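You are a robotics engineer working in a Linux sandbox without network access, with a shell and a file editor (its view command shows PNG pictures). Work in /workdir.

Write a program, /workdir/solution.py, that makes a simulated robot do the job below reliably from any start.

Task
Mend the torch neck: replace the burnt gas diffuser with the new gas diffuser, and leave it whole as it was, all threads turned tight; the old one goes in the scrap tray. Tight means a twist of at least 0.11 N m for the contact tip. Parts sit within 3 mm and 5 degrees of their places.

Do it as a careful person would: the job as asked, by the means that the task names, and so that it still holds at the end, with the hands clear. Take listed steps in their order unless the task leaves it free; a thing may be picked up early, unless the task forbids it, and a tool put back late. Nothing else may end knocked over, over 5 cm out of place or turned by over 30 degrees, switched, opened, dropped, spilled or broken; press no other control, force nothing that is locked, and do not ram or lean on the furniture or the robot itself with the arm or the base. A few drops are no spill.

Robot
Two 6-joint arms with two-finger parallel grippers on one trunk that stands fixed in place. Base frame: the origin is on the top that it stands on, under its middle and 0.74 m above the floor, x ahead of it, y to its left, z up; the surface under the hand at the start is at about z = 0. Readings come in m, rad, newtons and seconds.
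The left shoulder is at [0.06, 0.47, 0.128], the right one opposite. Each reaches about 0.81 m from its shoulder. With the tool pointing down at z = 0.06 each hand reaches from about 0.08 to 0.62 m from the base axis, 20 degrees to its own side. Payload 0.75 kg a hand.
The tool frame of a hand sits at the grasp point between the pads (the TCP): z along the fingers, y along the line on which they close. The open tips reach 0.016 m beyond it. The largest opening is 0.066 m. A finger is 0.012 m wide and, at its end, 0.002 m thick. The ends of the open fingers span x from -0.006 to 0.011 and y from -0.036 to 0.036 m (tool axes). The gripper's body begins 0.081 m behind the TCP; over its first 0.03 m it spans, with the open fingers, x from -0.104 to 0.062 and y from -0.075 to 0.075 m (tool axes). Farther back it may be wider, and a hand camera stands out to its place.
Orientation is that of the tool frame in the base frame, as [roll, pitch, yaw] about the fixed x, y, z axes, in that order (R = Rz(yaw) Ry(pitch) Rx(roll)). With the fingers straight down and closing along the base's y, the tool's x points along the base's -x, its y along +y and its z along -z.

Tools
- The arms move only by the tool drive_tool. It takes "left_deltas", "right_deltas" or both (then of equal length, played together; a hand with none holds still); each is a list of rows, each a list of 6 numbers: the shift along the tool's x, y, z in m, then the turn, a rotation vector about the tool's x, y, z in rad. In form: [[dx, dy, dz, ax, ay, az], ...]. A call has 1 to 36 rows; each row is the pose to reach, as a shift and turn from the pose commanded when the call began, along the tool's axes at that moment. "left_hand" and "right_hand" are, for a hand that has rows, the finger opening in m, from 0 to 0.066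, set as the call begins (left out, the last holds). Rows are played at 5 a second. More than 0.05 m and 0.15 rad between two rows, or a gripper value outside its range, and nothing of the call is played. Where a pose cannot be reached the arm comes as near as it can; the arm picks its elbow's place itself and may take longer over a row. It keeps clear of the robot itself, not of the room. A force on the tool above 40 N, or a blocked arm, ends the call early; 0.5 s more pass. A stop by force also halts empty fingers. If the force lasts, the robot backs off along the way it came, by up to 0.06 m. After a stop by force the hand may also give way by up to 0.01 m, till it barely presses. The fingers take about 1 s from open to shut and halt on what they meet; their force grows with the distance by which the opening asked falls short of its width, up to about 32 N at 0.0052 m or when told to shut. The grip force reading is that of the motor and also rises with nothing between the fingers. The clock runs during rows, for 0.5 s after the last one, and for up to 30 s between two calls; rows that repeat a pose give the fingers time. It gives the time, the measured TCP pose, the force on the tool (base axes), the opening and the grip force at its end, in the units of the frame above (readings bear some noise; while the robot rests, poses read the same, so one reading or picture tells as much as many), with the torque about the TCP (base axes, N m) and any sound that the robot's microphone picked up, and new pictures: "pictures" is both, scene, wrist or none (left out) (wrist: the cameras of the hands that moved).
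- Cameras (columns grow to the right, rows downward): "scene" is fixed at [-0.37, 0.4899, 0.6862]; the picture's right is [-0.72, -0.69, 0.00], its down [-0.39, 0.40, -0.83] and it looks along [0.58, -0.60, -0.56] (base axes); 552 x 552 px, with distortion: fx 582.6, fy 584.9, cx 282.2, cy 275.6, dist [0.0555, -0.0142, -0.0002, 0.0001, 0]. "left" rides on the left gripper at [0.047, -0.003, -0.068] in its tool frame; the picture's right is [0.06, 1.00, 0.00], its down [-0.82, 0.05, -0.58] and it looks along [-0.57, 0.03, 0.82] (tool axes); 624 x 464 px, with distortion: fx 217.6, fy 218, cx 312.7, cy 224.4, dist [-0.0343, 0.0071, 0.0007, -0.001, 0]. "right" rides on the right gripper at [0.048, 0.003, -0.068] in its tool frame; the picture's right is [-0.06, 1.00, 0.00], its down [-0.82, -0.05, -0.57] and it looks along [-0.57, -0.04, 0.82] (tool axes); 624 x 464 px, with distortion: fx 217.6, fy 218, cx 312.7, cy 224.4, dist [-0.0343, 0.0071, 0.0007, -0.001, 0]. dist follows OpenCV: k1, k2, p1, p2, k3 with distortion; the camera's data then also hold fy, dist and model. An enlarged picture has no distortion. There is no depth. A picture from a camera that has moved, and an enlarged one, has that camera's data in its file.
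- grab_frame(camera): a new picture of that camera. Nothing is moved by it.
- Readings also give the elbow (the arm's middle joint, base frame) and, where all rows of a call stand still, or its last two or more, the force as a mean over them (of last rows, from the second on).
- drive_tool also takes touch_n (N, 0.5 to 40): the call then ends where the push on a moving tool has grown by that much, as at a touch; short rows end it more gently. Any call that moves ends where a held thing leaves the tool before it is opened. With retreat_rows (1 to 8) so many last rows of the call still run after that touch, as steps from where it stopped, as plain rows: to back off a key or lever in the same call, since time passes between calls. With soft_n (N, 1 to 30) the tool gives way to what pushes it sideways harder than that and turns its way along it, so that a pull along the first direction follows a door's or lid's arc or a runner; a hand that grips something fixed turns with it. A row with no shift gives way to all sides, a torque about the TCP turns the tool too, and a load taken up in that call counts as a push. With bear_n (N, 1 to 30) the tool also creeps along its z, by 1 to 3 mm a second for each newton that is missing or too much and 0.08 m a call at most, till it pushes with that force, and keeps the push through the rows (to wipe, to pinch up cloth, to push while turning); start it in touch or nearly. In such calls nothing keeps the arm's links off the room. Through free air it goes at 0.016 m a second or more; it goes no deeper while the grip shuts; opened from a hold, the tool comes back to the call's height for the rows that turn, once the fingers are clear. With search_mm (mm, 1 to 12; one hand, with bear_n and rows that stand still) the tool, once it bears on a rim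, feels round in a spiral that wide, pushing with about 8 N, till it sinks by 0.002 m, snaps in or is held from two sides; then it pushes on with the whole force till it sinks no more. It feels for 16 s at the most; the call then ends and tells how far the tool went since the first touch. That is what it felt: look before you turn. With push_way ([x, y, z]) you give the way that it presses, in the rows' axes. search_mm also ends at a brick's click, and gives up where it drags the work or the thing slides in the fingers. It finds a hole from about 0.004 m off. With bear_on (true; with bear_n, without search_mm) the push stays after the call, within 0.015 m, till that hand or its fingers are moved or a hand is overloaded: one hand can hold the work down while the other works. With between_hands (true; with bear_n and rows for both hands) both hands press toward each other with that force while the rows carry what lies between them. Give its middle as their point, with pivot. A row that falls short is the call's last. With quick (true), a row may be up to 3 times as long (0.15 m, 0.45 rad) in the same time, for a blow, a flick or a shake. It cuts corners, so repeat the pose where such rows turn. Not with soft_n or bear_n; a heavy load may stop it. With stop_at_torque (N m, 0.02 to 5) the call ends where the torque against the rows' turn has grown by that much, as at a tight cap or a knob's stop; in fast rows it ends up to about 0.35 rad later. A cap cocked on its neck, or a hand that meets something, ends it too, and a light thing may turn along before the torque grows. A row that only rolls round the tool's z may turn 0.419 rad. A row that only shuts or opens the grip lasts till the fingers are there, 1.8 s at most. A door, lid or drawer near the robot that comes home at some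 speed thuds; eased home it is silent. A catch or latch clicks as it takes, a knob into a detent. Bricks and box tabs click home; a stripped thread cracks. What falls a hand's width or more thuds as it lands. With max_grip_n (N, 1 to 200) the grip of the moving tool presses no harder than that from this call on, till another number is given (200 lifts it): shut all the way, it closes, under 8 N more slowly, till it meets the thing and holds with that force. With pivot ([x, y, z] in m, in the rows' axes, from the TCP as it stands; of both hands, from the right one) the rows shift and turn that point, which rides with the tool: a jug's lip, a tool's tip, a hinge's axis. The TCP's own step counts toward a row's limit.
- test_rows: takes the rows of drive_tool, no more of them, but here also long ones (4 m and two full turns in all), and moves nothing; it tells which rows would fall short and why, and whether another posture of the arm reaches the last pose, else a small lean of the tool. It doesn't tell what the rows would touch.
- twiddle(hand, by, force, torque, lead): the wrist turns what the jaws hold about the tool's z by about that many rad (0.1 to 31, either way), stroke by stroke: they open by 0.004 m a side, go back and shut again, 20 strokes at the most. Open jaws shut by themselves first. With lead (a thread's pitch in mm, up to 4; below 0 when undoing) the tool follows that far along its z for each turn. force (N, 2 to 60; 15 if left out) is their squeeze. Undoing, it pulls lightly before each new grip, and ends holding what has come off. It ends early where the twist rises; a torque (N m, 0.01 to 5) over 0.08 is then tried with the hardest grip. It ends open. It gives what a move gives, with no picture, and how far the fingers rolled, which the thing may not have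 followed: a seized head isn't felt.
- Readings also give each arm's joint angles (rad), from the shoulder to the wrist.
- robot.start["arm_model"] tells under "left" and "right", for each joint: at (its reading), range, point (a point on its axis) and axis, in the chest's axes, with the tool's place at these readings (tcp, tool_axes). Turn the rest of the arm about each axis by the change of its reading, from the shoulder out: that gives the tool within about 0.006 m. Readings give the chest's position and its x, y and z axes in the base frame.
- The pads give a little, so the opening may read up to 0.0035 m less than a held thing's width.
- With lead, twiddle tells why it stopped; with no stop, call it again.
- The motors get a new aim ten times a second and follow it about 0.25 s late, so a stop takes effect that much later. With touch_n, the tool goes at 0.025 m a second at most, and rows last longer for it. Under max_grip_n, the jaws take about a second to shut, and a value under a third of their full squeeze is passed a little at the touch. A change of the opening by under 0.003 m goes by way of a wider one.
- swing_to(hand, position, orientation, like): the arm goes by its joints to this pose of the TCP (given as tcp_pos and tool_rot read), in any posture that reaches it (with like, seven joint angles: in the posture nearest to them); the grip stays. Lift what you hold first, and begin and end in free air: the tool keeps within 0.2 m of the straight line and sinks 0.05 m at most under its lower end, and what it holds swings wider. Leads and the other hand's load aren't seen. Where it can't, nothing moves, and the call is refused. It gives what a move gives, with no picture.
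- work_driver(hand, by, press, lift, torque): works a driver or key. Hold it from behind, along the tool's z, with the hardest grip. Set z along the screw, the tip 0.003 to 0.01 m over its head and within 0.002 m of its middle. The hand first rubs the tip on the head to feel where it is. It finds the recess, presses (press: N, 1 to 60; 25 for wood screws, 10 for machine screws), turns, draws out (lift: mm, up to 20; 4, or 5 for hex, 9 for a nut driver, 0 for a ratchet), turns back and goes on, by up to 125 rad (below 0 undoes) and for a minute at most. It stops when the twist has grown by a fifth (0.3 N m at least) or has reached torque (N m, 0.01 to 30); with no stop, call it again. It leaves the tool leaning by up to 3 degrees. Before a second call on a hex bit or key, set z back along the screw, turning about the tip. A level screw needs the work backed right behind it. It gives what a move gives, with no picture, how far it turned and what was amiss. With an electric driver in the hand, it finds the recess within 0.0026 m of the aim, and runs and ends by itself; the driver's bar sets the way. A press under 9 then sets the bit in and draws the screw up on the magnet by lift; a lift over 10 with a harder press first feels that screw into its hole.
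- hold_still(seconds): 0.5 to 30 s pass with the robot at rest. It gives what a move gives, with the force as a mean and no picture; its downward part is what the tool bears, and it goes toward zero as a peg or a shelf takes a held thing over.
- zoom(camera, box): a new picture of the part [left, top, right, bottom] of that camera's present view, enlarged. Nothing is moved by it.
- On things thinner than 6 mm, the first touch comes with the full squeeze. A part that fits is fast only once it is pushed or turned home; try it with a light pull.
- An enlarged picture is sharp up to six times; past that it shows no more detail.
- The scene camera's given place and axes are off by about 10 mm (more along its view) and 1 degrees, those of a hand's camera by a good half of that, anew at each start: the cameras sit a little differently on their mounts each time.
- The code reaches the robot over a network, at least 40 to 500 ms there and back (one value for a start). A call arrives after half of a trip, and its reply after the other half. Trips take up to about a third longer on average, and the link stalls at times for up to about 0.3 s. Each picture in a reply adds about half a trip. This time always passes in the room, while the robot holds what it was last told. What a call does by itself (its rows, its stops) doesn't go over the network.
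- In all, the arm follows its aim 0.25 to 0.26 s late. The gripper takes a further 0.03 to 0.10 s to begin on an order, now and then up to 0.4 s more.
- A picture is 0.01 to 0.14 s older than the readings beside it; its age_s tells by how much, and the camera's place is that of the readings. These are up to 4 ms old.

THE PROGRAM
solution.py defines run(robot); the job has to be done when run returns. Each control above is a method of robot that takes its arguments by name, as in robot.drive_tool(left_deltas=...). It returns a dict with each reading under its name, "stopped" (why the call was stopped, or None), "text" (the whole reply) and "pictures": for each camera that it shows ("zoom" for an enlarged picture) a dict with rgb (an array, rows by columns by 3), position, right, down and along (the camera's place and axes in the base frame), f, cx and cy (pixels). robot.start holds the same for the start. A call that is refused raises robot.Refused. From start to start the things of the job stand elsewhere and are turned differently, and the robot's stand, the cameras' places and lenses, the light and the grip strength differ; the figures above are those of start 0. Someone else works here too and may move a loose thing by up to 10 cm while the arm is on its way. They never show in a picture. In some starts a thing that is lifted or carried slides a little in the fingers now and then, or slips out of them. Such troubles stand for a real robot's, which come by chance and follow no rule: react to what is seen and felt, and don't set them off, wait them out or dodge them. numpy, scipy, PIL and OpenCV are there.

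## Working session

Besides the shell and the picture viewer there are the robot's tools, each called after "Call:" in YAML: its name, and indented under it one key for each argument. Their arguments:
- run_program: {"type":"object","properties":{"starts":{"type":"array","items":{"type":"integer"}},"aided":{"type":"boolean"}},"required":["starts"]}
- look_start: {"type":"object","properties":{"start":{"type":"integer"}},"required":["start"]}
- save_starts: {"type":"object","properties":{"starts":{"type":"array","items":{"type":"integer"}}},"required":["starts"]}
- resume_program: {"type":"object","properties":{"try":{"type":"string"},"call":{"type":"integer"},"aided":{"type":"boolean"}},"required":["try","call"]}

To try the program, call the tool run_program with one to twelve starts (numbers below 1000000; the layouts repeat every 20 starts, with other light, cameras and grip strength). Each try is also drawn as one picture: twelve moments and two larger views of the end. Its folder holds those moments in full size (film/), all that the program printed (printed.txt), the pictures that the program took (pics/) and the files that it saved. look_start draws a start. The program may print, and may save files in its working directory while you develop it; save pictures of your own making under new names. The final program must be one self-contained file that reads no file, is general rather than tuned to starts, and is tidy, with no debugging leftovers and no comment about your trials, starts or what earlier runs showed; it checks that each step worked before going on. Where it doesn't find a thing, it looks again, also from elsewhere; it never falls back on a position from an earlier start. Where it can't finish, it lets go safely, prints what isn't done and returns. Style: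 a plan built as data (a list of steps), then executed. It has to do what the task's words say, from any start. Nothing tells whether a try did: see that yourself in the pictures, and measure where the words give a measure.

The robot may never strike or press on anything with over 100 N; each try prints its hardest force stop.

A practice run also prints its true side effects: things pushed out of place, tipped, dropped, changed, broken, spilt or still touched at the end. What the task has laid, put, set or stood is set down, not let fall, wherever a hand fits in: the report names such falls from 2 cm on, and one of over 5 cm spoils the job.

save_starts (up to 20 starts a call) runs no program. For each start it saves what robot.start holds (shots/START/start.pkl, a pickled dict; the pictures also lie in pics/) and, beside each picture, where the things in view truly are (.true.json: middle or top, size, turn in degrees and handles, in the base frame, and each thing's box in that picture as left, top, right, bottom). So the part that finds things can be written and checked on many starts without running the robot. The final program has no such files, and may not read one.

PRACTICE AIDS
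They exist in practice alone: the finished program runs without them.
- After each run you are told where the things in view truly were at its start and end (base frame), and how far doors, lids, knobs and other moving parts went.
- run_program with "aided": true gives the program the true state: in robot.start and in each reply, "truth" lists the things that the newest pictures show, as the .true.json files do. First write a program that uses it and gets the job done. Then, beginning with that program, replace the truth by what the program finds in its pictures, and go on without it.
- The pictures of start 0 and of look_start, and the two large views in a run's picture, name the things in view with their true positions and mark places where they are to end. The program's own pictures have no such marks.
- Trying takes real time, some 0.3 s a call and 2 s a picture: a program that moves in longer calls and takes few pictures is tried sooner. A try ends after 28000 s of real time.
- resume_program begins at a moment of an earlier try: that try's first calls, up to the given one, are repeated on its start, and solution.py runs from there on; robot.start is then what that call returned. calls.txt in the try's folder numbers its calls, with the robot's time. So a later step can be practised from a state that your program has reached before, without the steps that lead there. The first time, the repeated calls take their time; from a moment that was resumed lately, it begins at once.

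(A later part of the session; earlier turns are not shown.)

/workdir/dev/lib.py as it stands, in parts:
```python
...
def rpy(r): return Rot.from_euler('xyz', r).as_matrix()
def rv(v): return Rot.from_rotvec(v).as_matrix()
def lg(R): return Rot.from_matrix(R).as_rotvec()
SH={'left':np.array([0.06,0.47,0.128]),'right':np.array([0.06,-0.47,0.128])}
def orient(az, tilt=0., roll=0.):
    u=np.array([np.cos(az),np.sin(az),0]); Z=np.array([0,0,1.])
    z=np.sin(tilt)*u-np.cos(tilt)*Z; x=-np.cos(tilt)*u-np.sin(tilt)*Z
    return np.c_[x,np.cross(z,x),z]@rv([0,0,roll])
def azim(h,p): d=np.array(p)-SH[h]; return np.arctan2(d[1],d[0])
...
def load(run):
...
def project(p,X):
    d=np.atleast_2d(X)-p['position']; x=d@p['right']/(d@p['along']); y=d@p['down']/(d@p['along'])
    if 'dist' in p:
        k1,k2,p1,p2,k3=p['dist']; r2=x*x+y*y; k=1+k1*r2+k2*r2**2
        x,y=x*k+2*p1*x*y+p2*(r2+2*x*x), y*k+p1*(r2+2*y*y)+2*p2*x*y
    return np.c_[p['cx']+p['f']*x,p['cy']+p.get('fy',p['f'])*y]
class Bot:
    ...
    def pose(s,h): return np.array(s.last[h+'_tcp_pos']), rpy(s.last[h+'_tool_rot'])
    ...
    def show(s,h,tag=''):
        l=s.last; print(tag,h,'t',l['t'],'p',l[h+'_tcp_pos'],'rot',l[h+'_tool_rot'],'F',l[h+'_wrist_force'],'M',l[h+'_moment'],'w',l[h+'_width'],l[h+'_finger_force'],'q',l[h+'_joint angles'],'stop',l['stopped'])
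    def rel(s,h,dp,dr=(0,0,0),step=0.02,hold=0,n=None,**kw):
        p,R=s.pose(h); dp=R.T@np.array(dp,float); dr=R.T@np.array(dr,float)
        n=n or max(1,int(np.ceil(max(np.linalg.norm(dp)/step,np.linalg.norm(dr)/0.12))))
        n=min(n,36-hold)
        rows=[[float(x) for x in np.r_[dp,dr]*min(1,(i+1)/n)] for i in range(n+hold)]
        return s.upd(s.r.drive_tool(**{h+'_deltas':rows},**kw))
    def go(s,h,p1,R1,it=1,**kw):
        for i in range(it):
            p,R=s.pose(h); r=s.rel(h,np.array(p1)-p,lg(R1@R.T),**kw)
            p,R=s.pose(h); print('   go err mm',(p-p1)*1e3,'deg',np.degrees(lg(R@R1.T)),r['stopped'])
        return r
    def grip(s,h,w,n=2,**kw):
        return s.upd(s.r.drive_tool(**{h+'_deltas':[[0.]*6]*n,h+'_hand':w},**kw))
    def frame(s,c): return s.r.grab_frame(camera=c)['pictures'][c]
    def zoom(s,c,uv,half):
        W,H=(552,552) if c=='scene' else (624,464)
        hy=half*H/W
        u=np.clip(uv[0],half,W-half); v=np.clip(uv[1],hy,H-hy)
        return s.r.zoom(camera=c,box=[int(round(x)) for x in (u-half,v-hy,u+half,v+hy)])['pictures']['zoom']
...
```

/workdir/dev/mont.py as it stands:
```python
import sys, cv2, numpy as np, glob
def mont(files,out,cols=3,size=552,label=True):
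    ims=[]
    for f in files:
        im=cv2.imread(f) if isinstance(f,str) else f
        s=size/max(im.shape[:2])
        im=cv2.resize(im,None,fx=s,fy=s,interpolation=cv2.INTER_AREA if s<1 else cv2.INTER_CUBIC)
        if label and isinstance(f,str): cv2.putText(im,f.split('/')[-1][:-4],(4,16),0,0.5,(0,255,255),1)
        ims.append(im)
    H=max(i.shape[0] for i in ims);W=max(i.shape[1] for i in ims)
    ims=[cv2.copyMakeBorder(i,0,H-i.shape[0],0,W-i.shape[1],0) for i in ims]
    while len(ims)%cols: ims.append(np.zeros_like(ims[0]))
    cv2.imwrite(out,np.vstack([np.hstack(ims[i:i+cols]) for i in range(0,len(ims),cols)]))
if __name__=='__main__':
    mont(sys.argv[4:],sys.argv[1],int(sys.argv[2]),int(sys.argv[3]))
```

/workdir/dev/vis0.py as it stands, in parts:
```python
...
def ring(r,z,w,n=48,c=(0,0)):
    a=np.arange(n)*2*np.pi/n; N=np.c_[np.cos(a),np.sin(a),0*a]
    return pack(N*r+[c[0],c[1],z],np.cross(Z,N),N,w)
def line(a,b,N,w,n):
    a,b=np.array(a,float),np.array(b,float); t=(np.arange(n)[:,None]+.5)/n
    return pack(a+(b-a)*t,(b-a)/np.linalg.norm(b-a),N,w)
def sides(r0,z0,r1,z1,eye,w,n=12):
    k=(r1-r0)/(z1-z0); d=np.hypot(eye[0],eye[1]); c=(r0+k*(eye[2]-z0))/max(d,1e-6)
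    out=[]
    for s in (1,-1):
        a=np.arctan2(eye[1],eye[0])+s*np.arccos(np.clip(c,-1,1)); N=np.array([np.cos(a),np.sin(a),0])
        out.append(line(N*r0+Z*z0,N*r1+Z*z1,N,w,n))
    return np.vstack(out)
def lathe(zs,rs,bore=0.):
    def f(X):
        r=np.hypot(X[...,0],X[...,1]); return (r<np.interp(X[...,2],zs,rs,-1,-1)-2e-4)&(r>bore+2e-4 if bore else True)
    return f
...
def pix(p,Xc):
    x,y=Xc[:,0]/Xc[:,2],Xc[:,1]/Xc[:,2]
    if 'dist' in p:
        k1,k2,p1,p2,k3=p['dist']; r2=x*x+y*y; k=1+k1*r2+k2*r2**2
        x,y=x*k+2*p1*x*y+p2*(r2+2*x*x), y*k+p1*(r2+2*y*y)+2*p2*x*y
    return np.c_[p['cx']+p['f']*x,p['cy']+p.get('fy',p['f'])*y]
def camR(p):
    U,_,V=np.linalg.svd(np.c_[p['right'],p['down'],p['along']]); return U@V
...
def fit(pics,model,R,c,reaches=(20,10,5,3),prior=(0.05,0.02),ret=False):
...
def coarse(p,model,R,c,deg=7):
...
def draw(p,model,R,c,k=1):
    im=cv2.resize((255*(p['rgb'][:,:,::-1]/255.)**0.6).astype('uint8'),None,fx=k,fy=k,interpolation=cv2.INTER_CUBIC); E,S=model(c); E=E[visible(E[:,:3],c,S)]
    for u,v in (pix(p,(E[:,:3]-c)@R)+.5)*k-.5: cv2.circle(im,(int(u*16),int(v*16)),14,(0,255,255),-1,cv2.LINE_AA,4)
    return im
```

```bash
cd /workdir; ls runs/007_start1; python3 - <<'E'
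import numpy as np
for d in (0.42,0.5):
    r=np.load(f'runs/007_start1/rec_{d}.npy'); print(d, np.round(r[0,1:7],2))
    for i,x in enumerate(r):
        if i in (2,4,6,8,10,12,16,18,20,24,26,28,30,32,34,37,39,41): continue
        f=lambda a,k=1:' '.join(f'{v:6.{k}f}' for v in a)
        print(f'{i:2d} {x[0]:6.1f} qc2 {(x[2]-r[0,2])*1e3:6.1f} | lag',f((x[1:7]-x[7:13])*1e3),'| F',f(x[13:16]))
E
```

```text
calls.txt
film
film.png
log
pics
printed.txt
rec_0.3.npy
rec_0.42.npy
rec_0.5.npy
solution.py
0.42 [ 1.1   0.22  1.21  0.    1.71 -0.  ]
 0    2.1 qc2    0.0 | lag    4.9   -2.2  -15.6   -1.6   -1.3   -0.8 | F   -7.7  -14.4   -7.8
 1    2.9 qc2   -5.0 | lag    1.5   -7.2  -13.1   -3.6   -3.1   -1.1 | F   -6.7  -14.1   -8.2
 3    4.7 qc2  -15.0 | lag   -2.3  -18.1  -16.2   -2.4    1.2   -4.2 | F   -1.6   -2.9   -3.7
 5    6.5 qc2  -25.0 | lag   -2.7  -27.3  -15.8    0.7   -1.8   -4.8 | F   -2.7   -3.8   -8.1
 7    8.3 qc2  -35.0 | lag   -2.5  -37.2  -17.1   -1.3   -3.4   -6.3 | F    0.1    2.0   -3.8
 9   10.1 qc2  -45.0 | lag   -5.6  -41.2  -11.6    1.6   -3.7   -8.6 | F    0.2    0.5   -5.8
11   11.9 qc2  -55.0 | lag   -1.4  -37.5   -5.5   -0.0    0.9   -6.3 | F    5.1   12.2    3.8
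13   13.7 qc2  -65.0 | lag   -1.1  -42.0   -1.5   -5.0   -5.1    0.9 | F    4.3   10.2    1.5
14   14.8 qc2  -70.0 | lag   -2.2  -38.5   -4.7   -0.3   -3.7    0.5 | F    3.1    5.7   -1.4
15   17.4 qc2  -70.0 | lag   -0.5  -37.4   -3.2   -0.4   -4.2    0.2 | F    1.3    4.4   -3.0
17   25.8 qc2  -70.0 | lag   -0.2  -32.6   -2.4   -0.6   -2.8    0.4 | F    2.7    5.5   -0.7
19   38.1 qc2  -70.0 | lag    0.1  -29.5   -0.5   -0.7   -4.9    0.7 | F    2.4    5.3    1.8
21   54.5 qc2  -70.0 | lag   -0.6  -25.1   -1.1   -0.7   -3.7    0.0 | F    1.3    3.3    0.8
22   55.3 qc2  -65.0 | lag    1.0  -19.9    1.3    1.3    0.1    1.5 | F   -0.6    0.1    0.1
23   56.2 qc2  -60.0 | lag    2.2  -14.4    0.9    0.2    2.5    4.4 | F    4.4    6.3    6.7
25   58.0 qc2  -50.0 | lag    1.6   -6.6    1.1    2.8    3.0    3.8 | F    0.7   -1.4    3.4
27   59.8 qc2  -40.0 | lag    3.9   -5.2    3.2   -1.8    2.1    6.1 | F   -0.6   -0.5    2.4
29   61.6 qc2  -30.0 | lag    5.5   -2.2    2.2    0.5    2.9    9.6 | F    2.4    2.9    6.5
31   63.3 qc2  -20.0 | lag    1.3   -2.5    4.6    4.5    0.3   -1.5 | F    0.6    0.1    3.7
33   65.2 qc2  -10.0 | lag   -1.3   -2.0    0.3    6.7   -3.1   -3.2 | F    2.6    3.2    7.6
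35   67.1 qc2    0.0 | lag   -1.3   -0.4   -5.5    4.6    3.9   -1.1 | F    1.0    0.5    5.0
36   69.7 qc2    0.0 | lag    0.2   -4.3   -6.1   -1.6    3.4   -0.4 | F   -1.3   -2.1    1.2
38   78.1 qc2    0.0 | lag    0.6   -5.6   -7.2   -1.6    2.8    0.0 | F   -2.5   -3.0   -0.3
40   90.4 qc2    0.0 | lag    0.3   -7.3   -9.6   -1.6    2.9   -0.3 | F   -1.1   -3.0   -0.8
42  106.8 qc2    0.0 | lag    1.8   -9.4   -8.3   -3.6    1.7    0.9 | F   -0.8   -0.9   -1.2
43  107.7 qc2  -60.0 | lag   -3.2  -43.2  -11.3   -2.4   -5.7    1.0 | F   -0.2    1.6   -4.3
44  108.8 qc2  -60.0 | lag   -0.4  -35.9  -12.4   -3.0    4.0    3.4 | F    3.8    6.7   -1.0
45  110.0 qc2  -60.0 | lag   -0.1  -36.0  -10.9   -3.0    2.6    3.8 | F    3.6    7.5   -0.3
46  111.0 qc2    0.0 | lag    4.7  -11.3   18.1   -1.6   -6.8    4.1 | F    0.5   -0.2    2.3
47  112.2 qc2    0.0 | lag    2.7  -11.1   14.7   -1.6   -5.6    4.1 | F    0.3    0.2    3.3
48  113.3 qc2    0.0 | lag    2.5  -10.8   13.2   -1.6   -4.5    3.9 | F   -0.7   -0.8    2.7
49  114.2 qc2  -60.0 | lag   -4.2  -41.5   -9.3   -3.9   -8.7   -9.2 | F   -1.0   -0.4   -6.8
50  115.4 qc2  -60.0 | lag   -4.6  -41.5   -5.1   -1.9   -9.9   -9.2 | F   -0.5   -0.2   -6.7
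51  116.6 qc2  -60.0 | lag   -4.4  -40.8   -4.0   -1.9  -10.7   -9.1 | F    0.0    1.4   -4.0
52  117.5 qc2    0.0 | lag    5.6   -3.5    2.6    0.4    5.9    8.2 | F    1.8    2.0    4.9
53  118.6 qc2    0.0 | lag    4.4   -3.9   -2.2   -1.6    6.1    8.8 | F    1.9    1.1    5.7
54  119.8 qc2    0.0 | lag    4.3   -4.7   -2.4   -1.6    5.1    8.7 | F    0.4    1.1    4.3
0.5 [ 0.75  0.55  0.79  0.    1.8  -0.  ]
 0  122.2 qc2    0.0 | lag   -4.1   -2.3  -19.5    1.7    0.8    1.9 | F  -16.6  -16.5   -9.1
 1  123.1 qc2   -5.0 | lag   -3.6   -9.1  -13.9   -0.3   -2.4   -0.6 | F  -15.6  -14.0   -8.8
 3  124.9 qc2  -15.0 | lag   -0.9  -18.8  -13.7   -4.3   -2.7   -1.9 | F  -13.3  -11.1   -9.4
 5  126.7 qc2  -25.0 | lag   -1.9  -30.7   -9.1    0.9   -7.1   -2.9 | F   -5.0   -3.7   -5.5
 7  128.5 qc2  -35.0 | lag   -1.2  -38.0   -8.4   -3.3   -3.3   -5.3 | F   -4.1   -3.0   -7.4
 9  130.3 qc2  -45.0 | lag   -2.3  -40.4  -10.5   -0.3    3.5   -7.1 | F   20.0   18.3   10.2
11  132.1 qc2  -55.0 | lag   -0.9  -43.7  -13.3   -2.9    1.0    1.5 | F   -4.5   -2.9   -8.5
13  134.0 qc2  -65.0 | lag   -2.5  -50.5   -2.9   -0.2   -5.2    0.4 | F    8.5    7.2    0.8
14  134.8 qc2  -70.0 | lag   -2.6  -53.8   -2.9   -2.3   -6.3   -1.9 | F   -2.3   -1.2   -9.2
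15  137.5 qc2  -70.0 | lag   -0.6  -51.1   -0.9   -3.6   -4.0   -0.2 | F   10.1    9.6    2.3
17  145.9 qc2  -70.0 | lag   -0.2  -46.8    0.5   -2.8   -2.6    0.3 | F    9.6    8.8    2.5
19  158.2 qc2  -70.0 | lag    0.5  -38.0   -4.5   -2.9    0.6   -1.1 | F    6.4    5.9    2.3
21  174.7 qc2  -70.0 | lag    0.4  -35.9    1.6   -3.0   -2.7   -1.1 | F    4.9    4.4    0.9
22  175.6 qc2  -65.0 | lag    3.2  -28.4   -2.5   -2.0    0.2    1.4 | F   -3.0   -3.1   -3.8
23  176.4 qc2  -60.0 | lag    2.2  -22.8   -4.0    1.3    3.6    1.7 | F   13.1   10.7   10.6
25  178.2 qc2  -50.0 | lag    2.7  -13.2    0.7   -2.9    4.9    4.6 | F    3.5    1.9    4.3
27  179.9 qc2  -40.0 | lag    0.8   -6.6   -1.8    1.8    3.5    5.0 | F   -5.3   -5.0   -1.3
29  181.7 qc2  -30.0 | lag    0.8  -12.7    1.6    0.6   -0.3   -2.0 | F   -8.6   -7.2   -3.7
31  183.7 qc2  -20.0 | lag    1.5   -9.2   -1.3   -0.4   -1.1   -0.3 | F    6.4    5.4    7.2
33  185.5 qc2  -10.0 | lag   -0.1   -3.6   -3.8    2.7    2.6   -0.0 | F    5.4    4.9    8.0
35  187.2 qc2    0.0 | lag    0.8    2.5  -13.5    1.6    8.0    3.7 | F    2.0    1.2    4.2
36  189.9 qc2    0.0 | lag    0.2    3.7  -20.7    1.6   12.0    3.2 | F   -1.7   -3.1    1.6
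38  198.3 qc2    0.0 | lag   -0.4   -2.0  -15.8    1.6    6.8    1.6 | F   -3.2   -3.2   -0.4
40  210.6 qc2    0.0 | lag   -1.1   -4.8  -15.8    1.7    6.6    1.9 | F   -7.1   -6.3   -2.8
42  226.9 qc2    0.0 | lag   -0.9   -5.3  -18.6    1.7    7.9    2.0 | F   -3.0   -3.2   -1.1
43  227.8 qc2  -60.0 | lag   -1.7  -56.4    7.5   -4.7  -15.5   -3.9 | F   -1.3   -1.0   -7.4
44  229.0 qc2  -60.0 | lag   -1.6  -54.5   10.4   -3.8  -14.4   -3.7 | F   -1.0   -0.7   -7.7
45  230.2 qc2  -60.0 | lag   -1.0  -52.5    9.4   -3.9  -13.3   -3.2 | F    0.3    0.5   -6.3
46  231.1 qc2    0.0 | lag   -2.1   -0.0   -1.0    3.7    6.0    1.3 | F    3.8    2.8    5.0
47  232.2 qc2    0.0 | lag   -2.5    2.0  -13.0    3.7    9.0    0.9 | F    4.9    3.9    6.4
48  233.4 qc2    0.0 | lag   -3.3    1.0  -12.4    3.7    7.3    0.1 | F    4.0    3.1    7.0
49  234.3 qc2  -60.0 | lag   -3.6  -51.9   -3.2   -3.6  -13.3   -3.7 | F   -0.9   -1.1   -7.2
50  235.5 qc2  -60.0 | lag   -2.3  -50.6    0.2   -2.8  -13.0   -2.2 | F   -0.8    0.2   -7.0
51  236.7 qc2  -60.0 | lag   -2.5  -51.1    3.3   -1.6  -13.7   -4.1 | F    0.1    1.5   -6.2
52  237.6 qc2    0.0 | lag    2.9  -14.7   19.3    3.7   -8.6    8.3 | F    2.1    1.4    4.3
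53  238.8 qc2    0.0 | lag    3.0  -15.4   16.7    1.7   -8.4    7.0 | F    3.4    2.4    6.2
54  240.0 qc2    0.0 | lag    2.8  -15.5   15.7    1.7   -8.2    6.8 | F    2.4    1.8    5.6
```

```bash
cd /workdir; python3 - <<'E'
import numpy as np
r=np.load('runs/007_start1/rec_0.3.npy'); print(r[0,1:7]); 
for i in (0,6,10,14,21,28,35,42,43,45,46,48,49,52): print(i,np.round((r[i,1:7]-r[i,7:13])*1e3,1)) if i<len(r) else 0
E
cat > dev/g4.py <<'E'
import sys; sys.path.insert(0,'dev')
from vis0 import *
from scipy.optimize import least_squares
L=load('runs/005_start1'); Zs=[]
for i,(n,name,kw,r) in enumerate(L):
    if name=='drive_tool': last=r
    if name=='zoom' and len(Zs)<5: Zs.append((r['pictures']['zoom'],last))
for z,r in Zs:
    p,R=np.array(r['right_tcp_pos']),rpy(r['right_tool_rot']); print(r['right_width'],R.T@(z['position']-p),(R.T@camR(z))[:,2])
    g=cv2.GaussianBlur(z['rgb'][:,:,1],(0,0),0.7); g=cv2.resize(g,None,fx=4,fy=4,interpolation=cv2.INTER_CUBIC)
    m=(g<60).astype('uint8'); cs,_=cv2.findContours(m,cv2.RETR_EXTERNAL,cv2.CHAIN_APPROX_NONE)
    for c in cs:
        if cv2.contourArea(c)>20000: print('   ',((cv2.approxPolyDP(c,3,True)[:,0]+.5)/4-.5).round(1).tolist())
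    print(z['f'],z['cx'],z['cy'])
E
python3 dev/g4.py | cut -c1-400
```

```text
[ 9.00043418e-01 -6.15547175e-02  2.16120450e+00  1.31825865e-04
  1.04278660e+00 -7.87615009e-04]
0 [  5.1 -30.1   3.6  -1.7  -4.4   3.6]
6 [ -0.7 -33.1 -10.1  -4.5  -3.1   3.1]
10 [ -1.8 -33.6  -8.5  -3.1  -4.6  -5. ]
14 [  0.6 -32.  -11.6  -1.9  -4.2  -0.7]
21 [ -0.4 -19.5  -4.6  -2.7  -1.7  -2.3]
28 [ 1.6 -0.3 -0.6  2.3  3.4  2.7]
35 [ 3.4 -1.6  6.9  6.5 -3.2  2.7]
42 [ 1.  -7.2  1.   4.2 -4.8  2.5]
43 [ -4.1 -28.2 -12.9   0.2 -10.2  -5.1]
45 [ -2.  -24.7  -9.3   2.1 -10.2  -4. ]
46 [ 2.1  7.6  5.1  1.8 -3.6  3.8]
48 [ 0.9  5.5  2.9  0.7 -5.4  3.2]
49 [ -7.9 -32.1 -10.8  -3.   -6.5  -8.3]
52 [-7.2  9.3 -1.9 -0.4  2.6 -2.4]
0.066 [ 0.0473  0.0018 -0.0693] [-0.574  -0.0342  0.8181]
    [[313.6, 432.1], [273.1, 431.4], [132.9, 432.4], [131.6, 433.9], [129.1, 457.4], [313.6, 457.4]]
    [[374.4, 436.9], [376.1, 437.6], [414.1, 441.6], [415.4, 443.6], [416.1, 454.9], [415.1, 457.4], [455.9, 457.4], [455.9, 454.1], [459.4, 450.9], [460.1, 447.6], [458.9, 448.1], [458.4, 450.9], [456.1, 453.6], [453.4, 452.4], [451.1, 447.9], [453.4, 445.9], [454.4, 442.4], [458.4, 446.4], [460.1, 445.9], [463.6, 448.4], [465.9, 447.6], [472.9, 448.6], [492.9, 427.9], [492.9, 426.6], [489.6, 425
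    [[623.4, 381.9], [514.9, 383.4], [271.4, 384.1], [178.1, 385.9], [142.1, 385.4], [139.9, 384.4], [137.6, 385.4], [107.1, 385.6], [102.9, 386.4], [100.4, 389.9], [102.1, 390.9], [619.1, 386.9], [623.4, 386.6]]
    [[68.1, 189.4], [57.1, 189.9], [-0.4, 211.1], [-0.4, 457.4], [24.1, 457.4], [88.4, 254.1], [83.9, 237.1]]
    [[519.6, -0.4], [519.9, 4.4], [515.1, 15.1], [513.9, 24.9], [509.4, 31.4], [503.6, 48.6], [495.4, 54.4], [498.4, 61.1], [493.4, 74.6], [491.9, 83.9], [492.9, 91.4], [489.1, 104.4], [489.1, 112.4], [484.4, 127.1], [480.1, 147.9], [482.4, 152.6], [484.1, 153.9], [550.9, 161.6], [552.1, 162.6], [553.1, 173.4], [555.4, 178.9], [552.6, 191.9], [554.1, 203.1], [560.9, 215.6], [560.9, 221.1], [621.9,
666.5 313.6 289.9
0.045 [ 0.0472  0.0019 -0.0694] [-0.573  -0.0357  0.8188]
    [[312.4, 431.1], [269.9, 430.4], [131.4, 431.6], [130.1, 435.1], [127.9, 457.4], [312.4, 457.4]]
    [[372.4, 433.1], [373.1, 436.1], [380.9, 436.9], [382.6, 438.1], [386.1, 437.4], [412.9, 440.6], [414.1, 442.6], [414.6, 454.1], [412.6, 457.4], [455.6, 457.4], [454.4, 454.4], [458.1, 449.9], [457.9, 444.9], [462.4, 447.4], [463.4, 446.4], [470.4, 447.6], [472.4, 446.9], [490.9, 427.6], [492.9, 424.6], [492.9, 420.4], [488.9, 419.1], [395.1, 408.9], [392.4, 410.4], [373.1, 429.1]]
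    [[623.4, -0.4], [571.6, -0.4], [571.1, 8.1], [566.6, 15.6], [558.6, 21.6], [551.4, 22.9], [543.4, 20.1], [538.9, 13.6], [539.1, 3.4], [541.1, -0.4], [517.9, -0.4], [515.1, 5.4], [513.9, 17.9], [505.6, 32.6], [505.1, 38.1], [501.9, 42.6], [502.4, 44.4], [498.9, 50.6], [493.1, 52.1], [491.6, 54.9], [494.1, 58.4], [491.4, 70.1], [491.4, 81.9], [487.9, 92.9], [487.1, 112.4], [483.4, 118.6], [481.9
666.5 313.6 289.9
0.025 [ 0.0472  0.0021 -0.0691] [-0.5739 -0.0352  0.8182]
    [[142.6, 130.9], [121.4, 131.4], [-0.4, 190.6], [-0.4, 457.4], [129.9, 457.4], [163.1, 255.9]]
    [[507.6, 103.4], [506.4, 104.4], [502.6, 230.9], [566.1, 457.4], [623.4, 457.4], [623.4, 133.4], [528.4, 101.4]]
1275.7 315.7 343.3
0.008 [ 0.0472  0.0022 -0.0691] [-0.5736 -0.0355  0.8184]
    [[266.1, 122.4], [245.9, 122.6], [242.1, 124.1], [-0.4, 261.1], [-0.4, 457.4], [258.4, 457.4], [279.1, 249.1]]
    [[381.4, 112.4], [385.1, 238.9], [431.1, 457.4], [623.4, 457.4], [623.4, 201.6], [404.6, 110.4], [400.9, 109.9]]
1275.7 315.7 343.3
0.0 [ 0.0474  0.0015 -0.0694] [-0.5733 -0.0342  0.8186]
    [[623.4, 255.1], [341.1, 120.6], [340.1, 117.1], [333.1, 117.1], [328.1, 114.9], [308.1, 117.1], [306.9, 118.1], [307.1, 124.6], [-0.4, 317.1], [-0.4, 457.4], [335.9, 457.4], [339.1, 400.4], [340.4, 395.6], [341.9, 398.4], [351.6, 457.4], [623.4, 457.4]]
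1275.7 315.7 343.3
```

```bash
cd /workdir; cat > dev/ba.py <<'E'
from vis0 import *
from scipy.optimize import least_squares
def ba(fits,G,free,iters=3):
    """fits: list of (pics, R, c, model)"""
    G=dict(G)
    for it in range(iters):
        D=[]
        for k,(pics,R,c,model) in enumerate(fits):
            R,c,r,idx,M=fit(pics,lambda e:model(e,G),R,c,(5,3) if it else (10,5,3),prior=(1,1),ret=True); fits[k]=(pics,R,c,model); D.append((idx,M))
        def res(x):
            g=dict(G); g.update({k:G[k]+v*1e-3 for k,v in zip(free,x)}); out=[]
            for k,((pics,R,c,model),(idx,M)) in enumerate(zip(fits,D)):
                y=x[len(free)+6*k:][:6]*1e-3; E=model(c,g)[0][idx]
                for p,(m,n,ok) in zip(pics,M): out.append(((pix(p,(E[ok,:3]-c-y[3:])@rv(y[:3])@R)-m[ok])*n[ok]).sum(1))
            return np.concatenate(out+[x[:len(free)]*0.3])
        s=least_squares(res,np.zeros(len(free)+6*len(fits)),loss='cauchy',f_scale=0.5,max_nfev=12)
        x=s.x; G.update({k:G[k]+v*1e-3 for k,v in zip(free,x)})
        for k,(pics,R,c,model) in enumerate(fits):
            y=x[len(free)+6*k:][:6]*1e-3; fits[k]=(pics,rv(y[:3])@R,c+y[3:],model)
        print(np.median(abs(s.fun)).round(3),{k:round(G[k]*1e3,2) for k in free})
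    return G
E
cat > dev/g5.py <<'E'
import sys; sys.path.insert(0,'dev')
from ba import *
from mont import mont
fits=[(p,R,c,both) for p,R,c in pickle.load(open('dev/fits1.pkl','rb'))]
G=ba(fits,G,['px','py','pc','bx','by','br','sr','st','si','sz','tr','tz'],4)
T=np.array([.24,-.06,0])
for pics,R,c,m in fits: print(np.degrees(lg(R@camR(pics[0]).T)),(c+T-pics[0]['position'])*1e3)
ims=[]
for i in range(20):
    s=pickle.load(open(f'shots/{i}/start.pkl','rb')); row=[]
    for h in ('left','right'):
        p=s['pictures'][h]; R=rpy(s[h+'_tool_rot'])
        if i<8: print(i,h,R.T@(p['position']-s[h+'_tcp_pos']),(R.T@camR(p))[:,2],(R.T@camR(p))[:,0],p['f'],p['cx'],p['cy'],p['rgb'].shape)
        ims.append((255*(p['rgb'][130:290,170:450,::-1]/255.)**.6).astype('uint8'))
mont(ims[:24],'dev/a.png',6,280)
E
python3 dev/g5.py
```

```text
0.269 {'px': np.float64(39.99), 'py': np.float64(59.7), 'pc': np.float64(53.21), 'bx': np.float64(29.94), 'by': np.float64(47.59), 'br': np.float64(6.3), 'sr': np.float64(13.39), 'st': np.float64(10.56), 'si': np.float64(8.46), 'sz': np.float64(187.22), 'tr': np.float64(3.56), 'tz': np.float64(207.89)}
0.235 {'px': np.float64(39.87), 'py': np.float64(59.51), 'pc': np.float64(54.44), 'bx': np.float64(29.89), 'by': np.float64(47.59), 'br': np.float64(6.43), 'sr': np.float64(13.33), 'st': np.float64(10.41), 'si': np.float64(8.34), 'sz': np.float64(187.52), 'tr': np.float64(3.51), 'tz': np.float64(207.9)}
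0.23 {'px': np.float64(39.85), 'py': np.float64(59.48), 'pc': np.float64(54.7), 'bx': np.float64(29.88), 'by': np.float64(47.58), 'br': np.float64(6.44), 'sr': np.float64(13.32), 'st': np.float64(10.39), 'si': np.float64(8.32), 'sz': np.float64(187.52), 'tr': np.float64(3.5), 'tz': np.float64(207.9)}
0.226 {'px': np.float64(39.85), 'py': np.float64(59.47), 'pc': np.float64(54.74), 'bx': np.float64(29.88), 'by': np.float64(47.59), 'br': np.float64(6.43), 'sr': np.float64(13.33), 'st': np.float64(10.39), 'si': np.float64(8.32), 'sz': np.float64(187.56), 'tr': np.float64(3.5), 'tz': np.float64(207.9)}
[-0.3572 -0.3675  1.078 ] [ 3.0463  4.3706 -7.095 ]
[-0.3839 -0.3954  1.125 ] [ 2.8931  4.4984 -7.7926]
[-0.3069 -0.3503  0.9712] [ 2.1437  3.8634 -8.4808]
[ 0.1722 -0.9822  1.0265] [ 0.6444  0.6245 -9.1367]
[-1.03   -0.4341  0.916 ] [ 0.1525  6.7382 -7.8742]
[-0.5882 -0.9506  1.4426] [ 3.763   5.8857 -5.2795]
[-0.4703 -0.8761  1.6081] [ 4.2024  4.8563 -5.1514]
0 left [ 0.0461 -0.0026 -0.0677] [-0.5745  0.0348  0.8178] [0.0607 0.9982 0.0001] 217.6 312.7 224.4 (464, 624, 3)
0 right [ 0.0484  0.0027 -0.0691] [-0.5744 -0.0348  0.8178] [-0.0604  0.9982  0.    ] 217.6 312.7 224.4 (464, 624, 3)
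1 left [ 0.0474 -0.0019 -0.0673] [-0.5732  0.0329  0.8188] [0.0601 0.9982 0.0019] 217.6 312.7 224.4 (464, 624, 3)
1 right [ 0.0475  0.0019 -0.0695] [-0.5739 -0.0357  0.8181] [-0.0599  0.9982  0.0016] 217.6 312.7 224.4 (464, 624, 3)
2 left [ 0.0465 -0.0031 -0.0674] [-0.5745  0.0338  0.8178] [0.0594 0.9982 0.0005] 217.6 312.7 224.4 (464, 624, 3)
2 right [ 0.0471  0.0032 -0.0691] [-0.5748 -0.0343  0.8176] [-0.0596  0.9982 -0.0001] 217.6 312.7 224.4 (464, 624, 3)
3 left [ 0.0461 -0.0034 -0.0663] [-0.5728  0.0336  0.819 ] [0.0591 0.9983 0.0003] 217.6 312.7 224.4 (464, 624, 3)
3 right [ 0.047   0.0038 -0.0689] [-0.5736 -0.0348  0.8184] [-0.0591  0.9983  0.0011] 217.6 312.7 224.4 (464, 624, 3)
4 left [ 0.0474 -0.0019 -0.0677] [-0.5728  0.0347  0.819 ] [0.061  0.9981 0.0004] 217.6 312.7 224.4 (464, 624, 3)
4 right [ 0.0466  0.002  -0.0696] [-0.5738 -0.033   0.8183] [-0.0576  0.9983 -0.0001] 217.6 312.7 224.4 (464, 624, 3)
5 left [ 0.0461 -0.0027 -0.0675] [-0.5737  0.0331  0.8184] [0.0596 0.9982 0.0014] 217.6 312.7 224.4 (464, 624, 3)
5 right [ 0.0477  0.0028 -0.0692] [-0.5748 -0.0343  0.8176] [-0.0592  0.9982  0.0002] 217.6 312.7 224.4 (464, 624, 3)
6 left [ 0.0467 -0.0018 -0.0671] [-0.5749  0.035   0.8175] [ 0.0604  0.9982 -0.0002] 217.6 312.7 224.4 (464, 624, 3)
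6 right [ 0.0479  0.0023 -0.069 ] [-0.5755 -0.0338  0.8171] [-0.0589  0.9983 -0.0002] 217.6 312.7 224.4 (464, 624, 3)
7 left [ 0.0476 -0.0019 -0.0678] [-0.573   0.0331  0.8189] [0.0593 0.9982 0.0012] 217.6 312.7 224.4 (464, 624, 3)
7 right [ 0.0471  0.0022 -0.069 ] [-0.5731 -0.0361  0.8187] [-0.0613  0.9981  0.001 ] 217.6 312.7 224.4 (464, 624, 3)
```

View /workdir/dev/a.png

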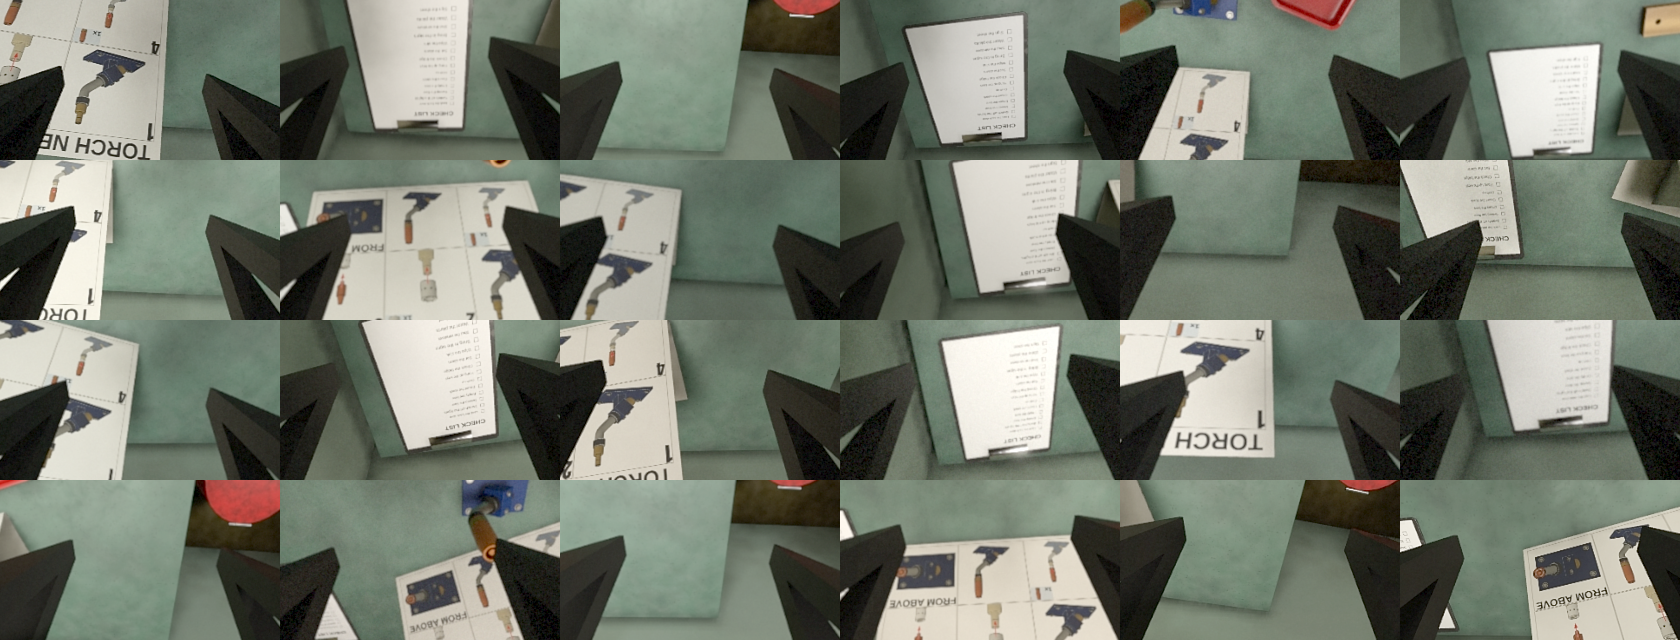

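```bash
cd /workdir; cat >> dev/vis0.py <<'E'
G.update(px=0.04,py=0.0597,pc=0.055,bx=0.03,by=0.0478,br=0.0064,sr=0.0134,st=0.01045,si=0.00837,sz=0.1876,tr=0.00352,tz=0.208)
GF=dict(xa=0.005,xb=-0.005,zb=0.016,th=0.0014,bx=-0.001,by=0.001,ox=0.007,oy=0.012,gap=-0.0001)
def fingers(w,eye,G=GF):
    E=[]
    for s in (1,-1):
        y=(w+G['gap'])/2; A=np.array([G['xa'],s*y,0.016]); B=np.array([G['xb'],s*y,G['zb']]); O=A+[0,s*G['th'],0]
        E+=[line(A,B,[0,-s,0],DARK,12),line(A,O,[1,0,1],DARK,3),line(B,B+[G['bx'],s*G['by'],-0.02],[0,-s,0],DARK,16),line(O,O+[G['ox'],s*G['oy'],-0.02],[0,s,0],DARK,16)]
    return np.vstack(E),[]
E
cat > dev/g6.py <<'E'
import sys; sys.path.insert(0,'dev')
from ba import *
from mont import mont
from functools import partial
L=load('runs/005_start1'); Zs=[]
for i,(n,name,kw,r) in enumerate(L):
    if name=='drive_tool': last=r
    if name=='zoom' and len(Zs)<4: Zs.append((r['pictures']['zoom'],last))
R0=np.linalg.svd(np.array([[-0.06,0.9982,0],[-0.8165,-0.049,-0.5752],[-0.5743,-0.0345,0.8179]]).T); R0=R0[0]@R0[2]
c0=np.array([0.0474-0.0049,0.0019,-0.0693+0.0052])
# manual line fit from polygon points
pts={0.025:dict(b=[(129.9,457.4),(566.1,457.4),(163.1,255.9),(502.6,230.9)],o=[(-0.4,190.6),(623.4,133.4),(121.4,131.4),(528.4,101.4)]),0.008:dict(b=[(258.4,457.4),(431.1,457.4),(279.1,249.1),(385.1,238.9)],o=[(-0.4,261.1),(623.4,201.6),(245.9,122.6),(400.9,109.9)])}
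g=dict(GF); z=Zs[2][0]; free=['bx','by','ox','oy','th']
def res(x):
    g.update({k:v*1e-3 for k,v in zip(free,x)}); out=[]
    for w,d in pts.items():
        E=fingers(w,None,g)[0]; uv=pix(z,(E[:,:3]-c0-x[5:8]*1e-3)@R0)
        for key,o in (('b',15),('o',31)):
            for k,q in enumerate(d[key]):
                a,b=uv[o+(47 if k%2==0 else 0)],uv[o+15+(47 if k%2==0 else 0)]; t=(b-a)/np.linalg.norm(b-a); out.append(t[0]*(q[1]-a[1])-t[1]*(q[0]-a[0]))
    return np.r_[out,x[5:8]*3]
s=least_squares(res,[0,1,7,12,1.4,0,0,0]); print(s.x,s.fun.round(1))
fits=[([z],R0,c0,partial(fingers,r['right_width'])) for z,r in Zs[2:]]
ims=[]
for z,r in Zs:
    m=partial(fingers,r['right_width'],G=g); R,c,rr=fit([z],m,R0,c0,(8,5,3),prior=(0.003,0.01)); print(np.degrees(lg(R@R0.T)),c*1e3,np.median(abs(rr))); ims.append(draw(z,m,R,c))
mont(ims,'dev/a.png',2,624); print(g)
E
python3 dev/g6.py
```

```text
[-7.2867  2.0184  1.4436 13.6986  2.2479  0.1289 -0.478   0.1964] [-0.9 -1.2  2.1  2.7 -0.4 -5.3 -2.2 -1.3 -0.8 -0.2  2.3  3.6 -3.6 -2.6 -1.2  1.7  0.4 -1.4  0.6]
[-0.0416 -0.0086  0.0438] [ 42.5209   1.3623 -63.0237] 0.3747485360504231
[-0.0239 -0.0004  0.0201] [ 42.431    1.4265 -63.0996] 0.4908825063920884
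[-0.0026 -0.006   0.0165] [ 42.4005   1.7154 -64.3817] 0.4255215101238198
[-0.0334  0.0209  0.0487] [ 43.0513   1.6915 -65.3226] 0.4881053466945915
{'xa': 0.005, 'xb': -0.005, 'zb': 0.016, 'th': np.float64(0.0022478867234539115), 'bx': np.float64(-0.007286701168164633), 'by': np.float64(0.0020183657294220027), 'ox': np.float64(0.0014436322922072148), 'oy': np.float64(0.013698571766507133), 'gap': -0.0001}
```

View /workdir/dev/a.png

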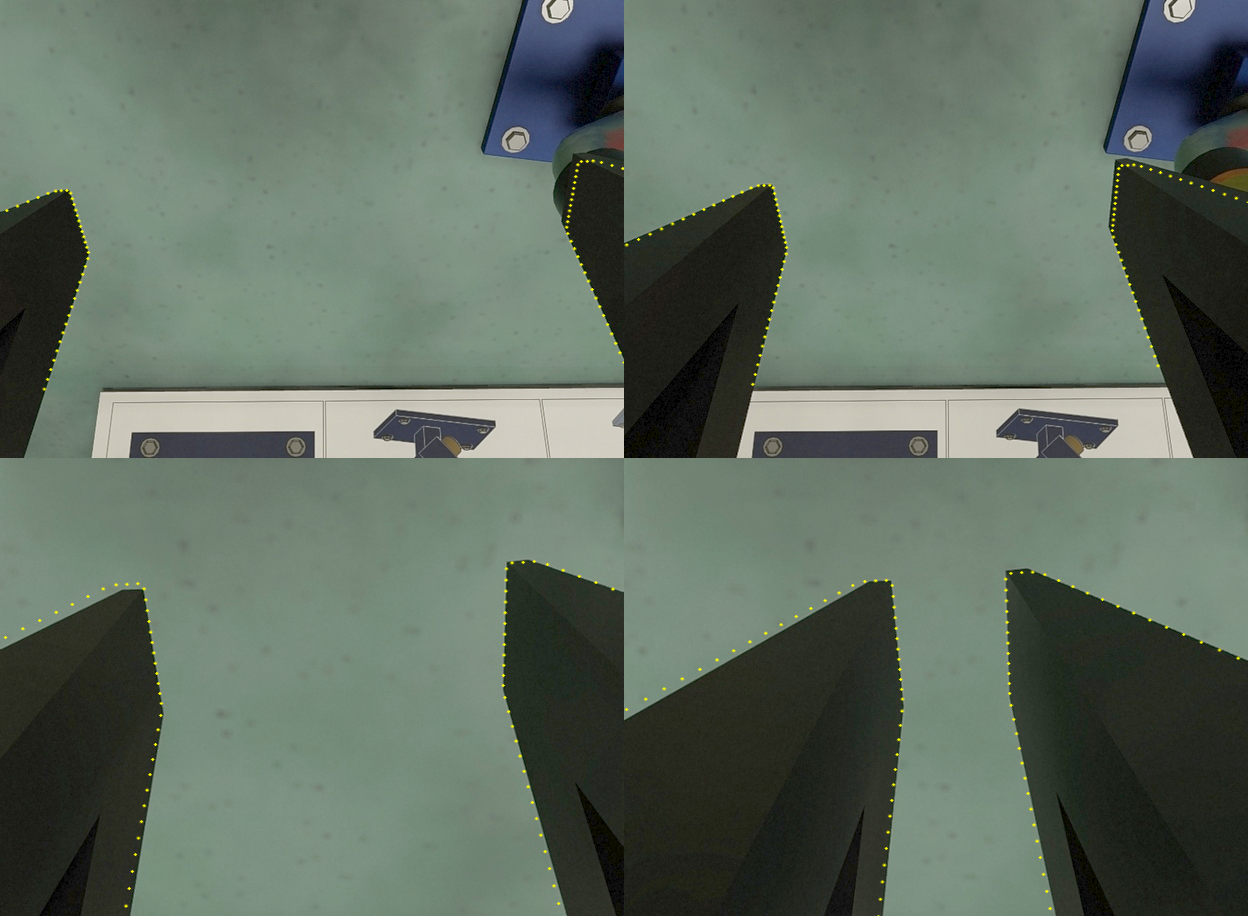

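```bash
cd /workdir; cat >> dev/vis0.py <<'E'
BRASS=(.7,.3,-1.)
G.update(cr=0.0135,c0=0.116,c1=0.132,kr=0.0104,k1=0.150,dr=0.01,d1=0.174,h1=0.194,hr=0.007,nr=0.006,ur=0.0058,u1=0.174,hole=0.0035)
def neck(eye,G=G):
    E=[sides(G['cr'],G['c0'],G['cr'],G['c1'],eye,DARK,8),sides(G['kr'],G['c1']+.001,G['kr'],G['k1']-.001,eye,BRASS,8)]
    return np.vstack(E),[lathe([0.132,0.150],[G['kr']]*2)]
def burnt(eye,G=G):
    return np.vstack([sides(G['dr'],G['k1']+.001,G['dr'],G['d1']-.001,eye,RED,10)]),[lathe([0.15,0.174],[G['dr']]*2)]
def tip(eye,G=G):
    return np.vstack([ring(G['tr'],G['tz'],ANY,24),sides(G['nr'],G['h1'],G['tr'],G['tz'],eye,RED,12)]),[lathe([0.174,G['h1'],G['h1']+1e-5,G['tz']],[0.008,0.008,G['nr'],G['tr']])]
def join(*ms):
    def f(eye,G=G):
        r=[m(eye,G) for m in ms]; return np.vstack([x[0] for x in r]),sum([x[1] for x in r],[])
    return f
E
cat > dev/ctl0.py <<'E'
from vis0 import *
from kin import Chain
RM={'right':np.array([[-0.06,0.9982,0],[-0.8165,-0.049,-0.5752],[-0.5743,-0.0345,0.8179]]).T,'left':np.array([[0.06,0.9982,0],[-0.8165,0.049,-0.5752],[-0.5743,0.0345,0.8179]]).T}
for k in RM: U,_,V=np.linalg.svd(RM[k]); RM[k]=U@V
CM={'right':np.array([0.0474,0.0026,-0.0692]),'left':np.array([0.0467,-0.0026,-0.0675])}
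class X(Bot):
    def __init__(s,robot,T):
        Bot.__init__(s,robot); s.T=np.array(T); s.D={h:(np.eye(3),np.zeros(3)) for h in SH}; s.cm={'right':np.array([0.0426,0.0016,-0.0643]),'left':CM['left']}
    def true(s,h):
        p,R=s.pose(h); D,t=s.D[h]; return D@p+t,D@R
    def fix(s,h,model,at=0.17,half=90,co=True,quiet=False):
        p=s.frame(h); Rr=camR(p)@RM[h].T; pr=p['position']-Rr@CM[h]; D,t=s.D[h]
        R,c=D@Rr@RM[h],D@(pr+Rr@s.cm[h])+t-s.T
        if co: R=coarse(p,model,R,c,4); R,c,_=fit([p],model,R,c,(16,12,8))
        z=s.zoom(h,pix(p,(np.array([[0,0.0,at]])-c)@R)[0],half)
        Rr=camR(z)@RM[h].T; pr=z['position']-Rr@CM[h]
        R,c,res=fit([p,z],model,R,c,(12,8,5,3))
        Rt=R@RM[h].T; pt=c+s.T-Rt@s.cm[h]; D=Rt@Rr.T; s.D[h]=(D,pt-D@pr)
        print('fix',h,'off',(pt-pr)*1e3,np.degrees(lg(D)),'res',np.median(abs(res)).round(2),'tcp-T',(pt-s.T)*1e3,'z',Rt[:,2])
        cv2.imwrite(f'fix{s.r.n:03d}.png',draw(z,model,R,c))
    def to(s,h,p,R,tol=0.0006,it=10,wz=0.4,**kw):
        D,t=s.D[h]; p=D.T@(p-t); R=D.T@R
        for i in range(it):
            p0,R0=s.pose(h); e=p-p0; a=lg(R@R0.T)
            if i and np.linalg.norm(e*[1,1,wz])<tol and np.linalg.norm(a)<0.008: break
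            r=s.rel(h,e,a,step=0.012,**kw)
            if r['stopped']: print('stopped',r['stopped']); break
        print('  to',h,i,e*1e3,np.degrees(a))
E
cat > solution.py <<'E'
import sys; sys.path.insert(0,'/workdir/dev')
from ctl0 import *
def run(robot):
    T=np.array([0.24,-0.06,0.0]); b=X(robot,T); h='right'
    az=azim(h,T); u=np.array([np.cos(az),np.sin(az),0])
    def side(z=0.18,half=52):
        p=b.frame('left'); b.zoom('left',project(p,T+Z*z)[0],half)
    b.rel(h,Z*0.012); p,R=b.pose(h)
    S=np.array([0.27,-0.2,0]); Rs=rv(Z*(azim(h,S)-az))@R
    b.go(h,S+Z*p[2],Rs); b.go(h,S+Z*0.07,Rs,it=2)
    for i in range(16):
        z0=b.pose(h)[0][2]; b.rel(h,-Z*0.003); b.show(h)
        if i>3 and b.pose(h)[0][2]>z0-0.0007: break
    b.frame('scene'); b.grip(h,0.05); b.rel(h,Z*0.08)
    b.go(h,T-u*0.06+Z*0.25,orient(az)); m=join(stand,neck,burnt,tip)
    b.to(h,T+Z*0.24,orient(az)); b.fix(h,m)
    for roll in (-1.2,1.2,0):
        b.to(h,T+Z*0.24,orient(az,0,roll)); b.fix(h,m,co=False)
    b.to(h,T+Z*0.215,orient(az,0,0)); b.fix(h,m,co=False)
    R=orient(np.pi/2)
    b.to(h,T+Z*0.205,R); b.fix(h,m,co=False); side()
    b.to(h,T+Z*0.193,R); b.fix(h,m,co=False); side()
E
```

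```text
(no output)
```

Call:
resume_program:
  try: "005_start1"
  call: 52
  aided: true

```text
start 1: the program ran to its end; ended at 142 s after 100 calls; force stops 0; side effects: none; picture: runs/008_start1/film.png
truly, at the start (base frame, m): gas diffuser middle [0.17, -0.079, 0.012], turned -43.0 degrees; gas shroud middle [0.24, -0.06, 0.171], turned -90.0 degrees; scrap tray top [0.164, 0.15, 0.004], turned -83.0 degrees; clipboard middle [0.52, -0.5, 0.009], turned -86.0 degrees; tip block middle [0.124, -0.232, 0.01], turned -55.0 degrees
truly, at the end (base frame, m): gas diffuser middle [0.17, -0.079, 0.012], turned -43.0 degrees; contact tip middle [0.24, -0.06, 0.187], turned -90.0 degrees; gas shroud middle [0.274, -0.192, 0.039], turned -106.0 degrees; burnt gas diffuser middle [0.24, -0.06, 0.162], turned -90.0 degrees; scrap tray top [0.164, 0.15, 0.004], turned -83.0 degrees; scrap tray middle [0.164, 0.15, 0.015], turned -83.0 degrees; tip block middle [0.124, -0.232, 0.01], turned -55.0 degrees; leaflet middle [0.535, -0.04, 0.133], turned -82.0 degrees
0.25, 0.18, 0.07] w 0.0259 27.2 q [0.892, -0.127, 0.0, 2.485, 0.159, 0.201, -0.155] stop None
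 right t 59.8 p [0.271, -0.1986, 0.0519] rot [3.109, 0.587, -2.252] F [1.4, 1.9, 6.6] M [-0.26, 0.18, 0.06] w 0.0259 26.5 q [0.892, -0.119, 0.0, 2.487, 0.175, 0.188, -0.171] stop None
 right t 60.7 p [0.2712, -0.1989, 0.0493] rot [3.11, 0.586, -2.253] F [2.3, 1.0, 7.0] M [-0.27, 0.18, 0.07] w 0.0259 27.4 q [0.892, -0.11, 0.0, 2.491, 0.178, 0.176, -0.175] stop None
 right t 61.6 p [0.2708, -0.1993, 0.0464] rot [3.109, 0.586, -2.253] F [1.6, 1.1, 6.5] M [-0.24, 0.21, 0.07] w 0.0259 26.9 q [0.892, -0.103, 0.0, 2.496, 0.19, 0.166, -0.187] stop None
 right t 62.4 p [0.2704, -0.1993, 0.0415] rot [3.109, 0.586, -2.253] F [1.1, 1.5, 6.5] M [-0.22, 0.24, 0.08] w 0.0259 26.7 q [0.892, -0.087, 0.0, 2.503, 0.218, 0.145, -0.213] stop None
 right t 63.3 p [0.2704, -0.1992, 0.041] rot [3.108, 0.593, -2.253] F [0.8, -0.2, 9.8] M [-0.21, 0.27, 0.1] w 0.0259 27.1 q [0.892, -0.086, 0.0, 2.506, 0.237, 0.131, -0.234] stop None
   go err mm [ 2.2194 -3.1614  8.    ] deg [ 1.0181 -1.2392 -0.325 ] None
  to right 9 [ 0.5  1.3 -0.6] [ 0.0913 -0.0771 -0.0851]
fix right off [-1.1832 -0.4937 -2.1158] [-0.2371 -0.4045  0.9874] res 0.29 tcp-T [ -1.4675  -1.8856 240.3722] z [ 0.0085 -0.0027 -1.    ]
  to right 5 [-0.4871 -0.0303 -0.4869] [-0.1536  0.0682 -0.0403]
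fix right off [-1.7635  1.0683 -2.5635] [-1.1545 -1.5016  0.7997] res 0.46 tcp-T [ -0.6238   0.5434 240.0073] z [ 0.02   -0.0152 -0.9997]
  to right 9 [-0.0447 -1.0765 -2.8638] [-0.4737  0.4974  0.2979]
fix right off [ 1.6126  1.5503 -9.7377] [ 0.2873 -0.0729  0.1223] res 0.75 tcp-T [  3.2282  -0.2757 233.8888] z [-0.0198  0.0267 -0.9994]
  to right 9 [-0.4042 -0.0128  4.9404] [ 0.4605 -0.2193 -0.0928]
fix right off [-1.2506 -0.5295 -2.1298] [-0.2403 -0.3883  0.9678] res 0.25 tcp-T [ -3.4368  -2.9345 245.6118] z [ 0.003  -0.0155 -0.9999]
  to right 9 [-0.5067  1.0012 -1.2805] [-0.1225  0.1386 -0.0789]
fix right off [-1.0604 -0.7735 -2.2907] [-0.2555 -0.4153  1.001 ] res 0.29 tcp-T [ -0.1827   0.0048 217.3085] z [ 0.0013  0.008  -1.    ]
  to right 9 [-0.5285 -0.1741 -0.3102] [ 0.0212 -0.0752  0.2126]
fix right off [ 0.6808 -1.412  -1.6849] [-0.5866 -0.3268  1.0971] res 0.46 tcp-T [  1.6041  -0.9555 205.7668] z [-0.0034 -0.0086 -1.    ]
  to right 9 [ 0.4663  0.5739 -2.3952] [-0.2717  0.2459 -0.1674]
fix right off [ 0.5154 -1.1518 -2.0435] [-0.5161 -0.334   1.0984] res 0.36 tcp-T [ -0.606   -1.2226 194.5516] z [ 0.0031  0.0036 -1.    ]
```

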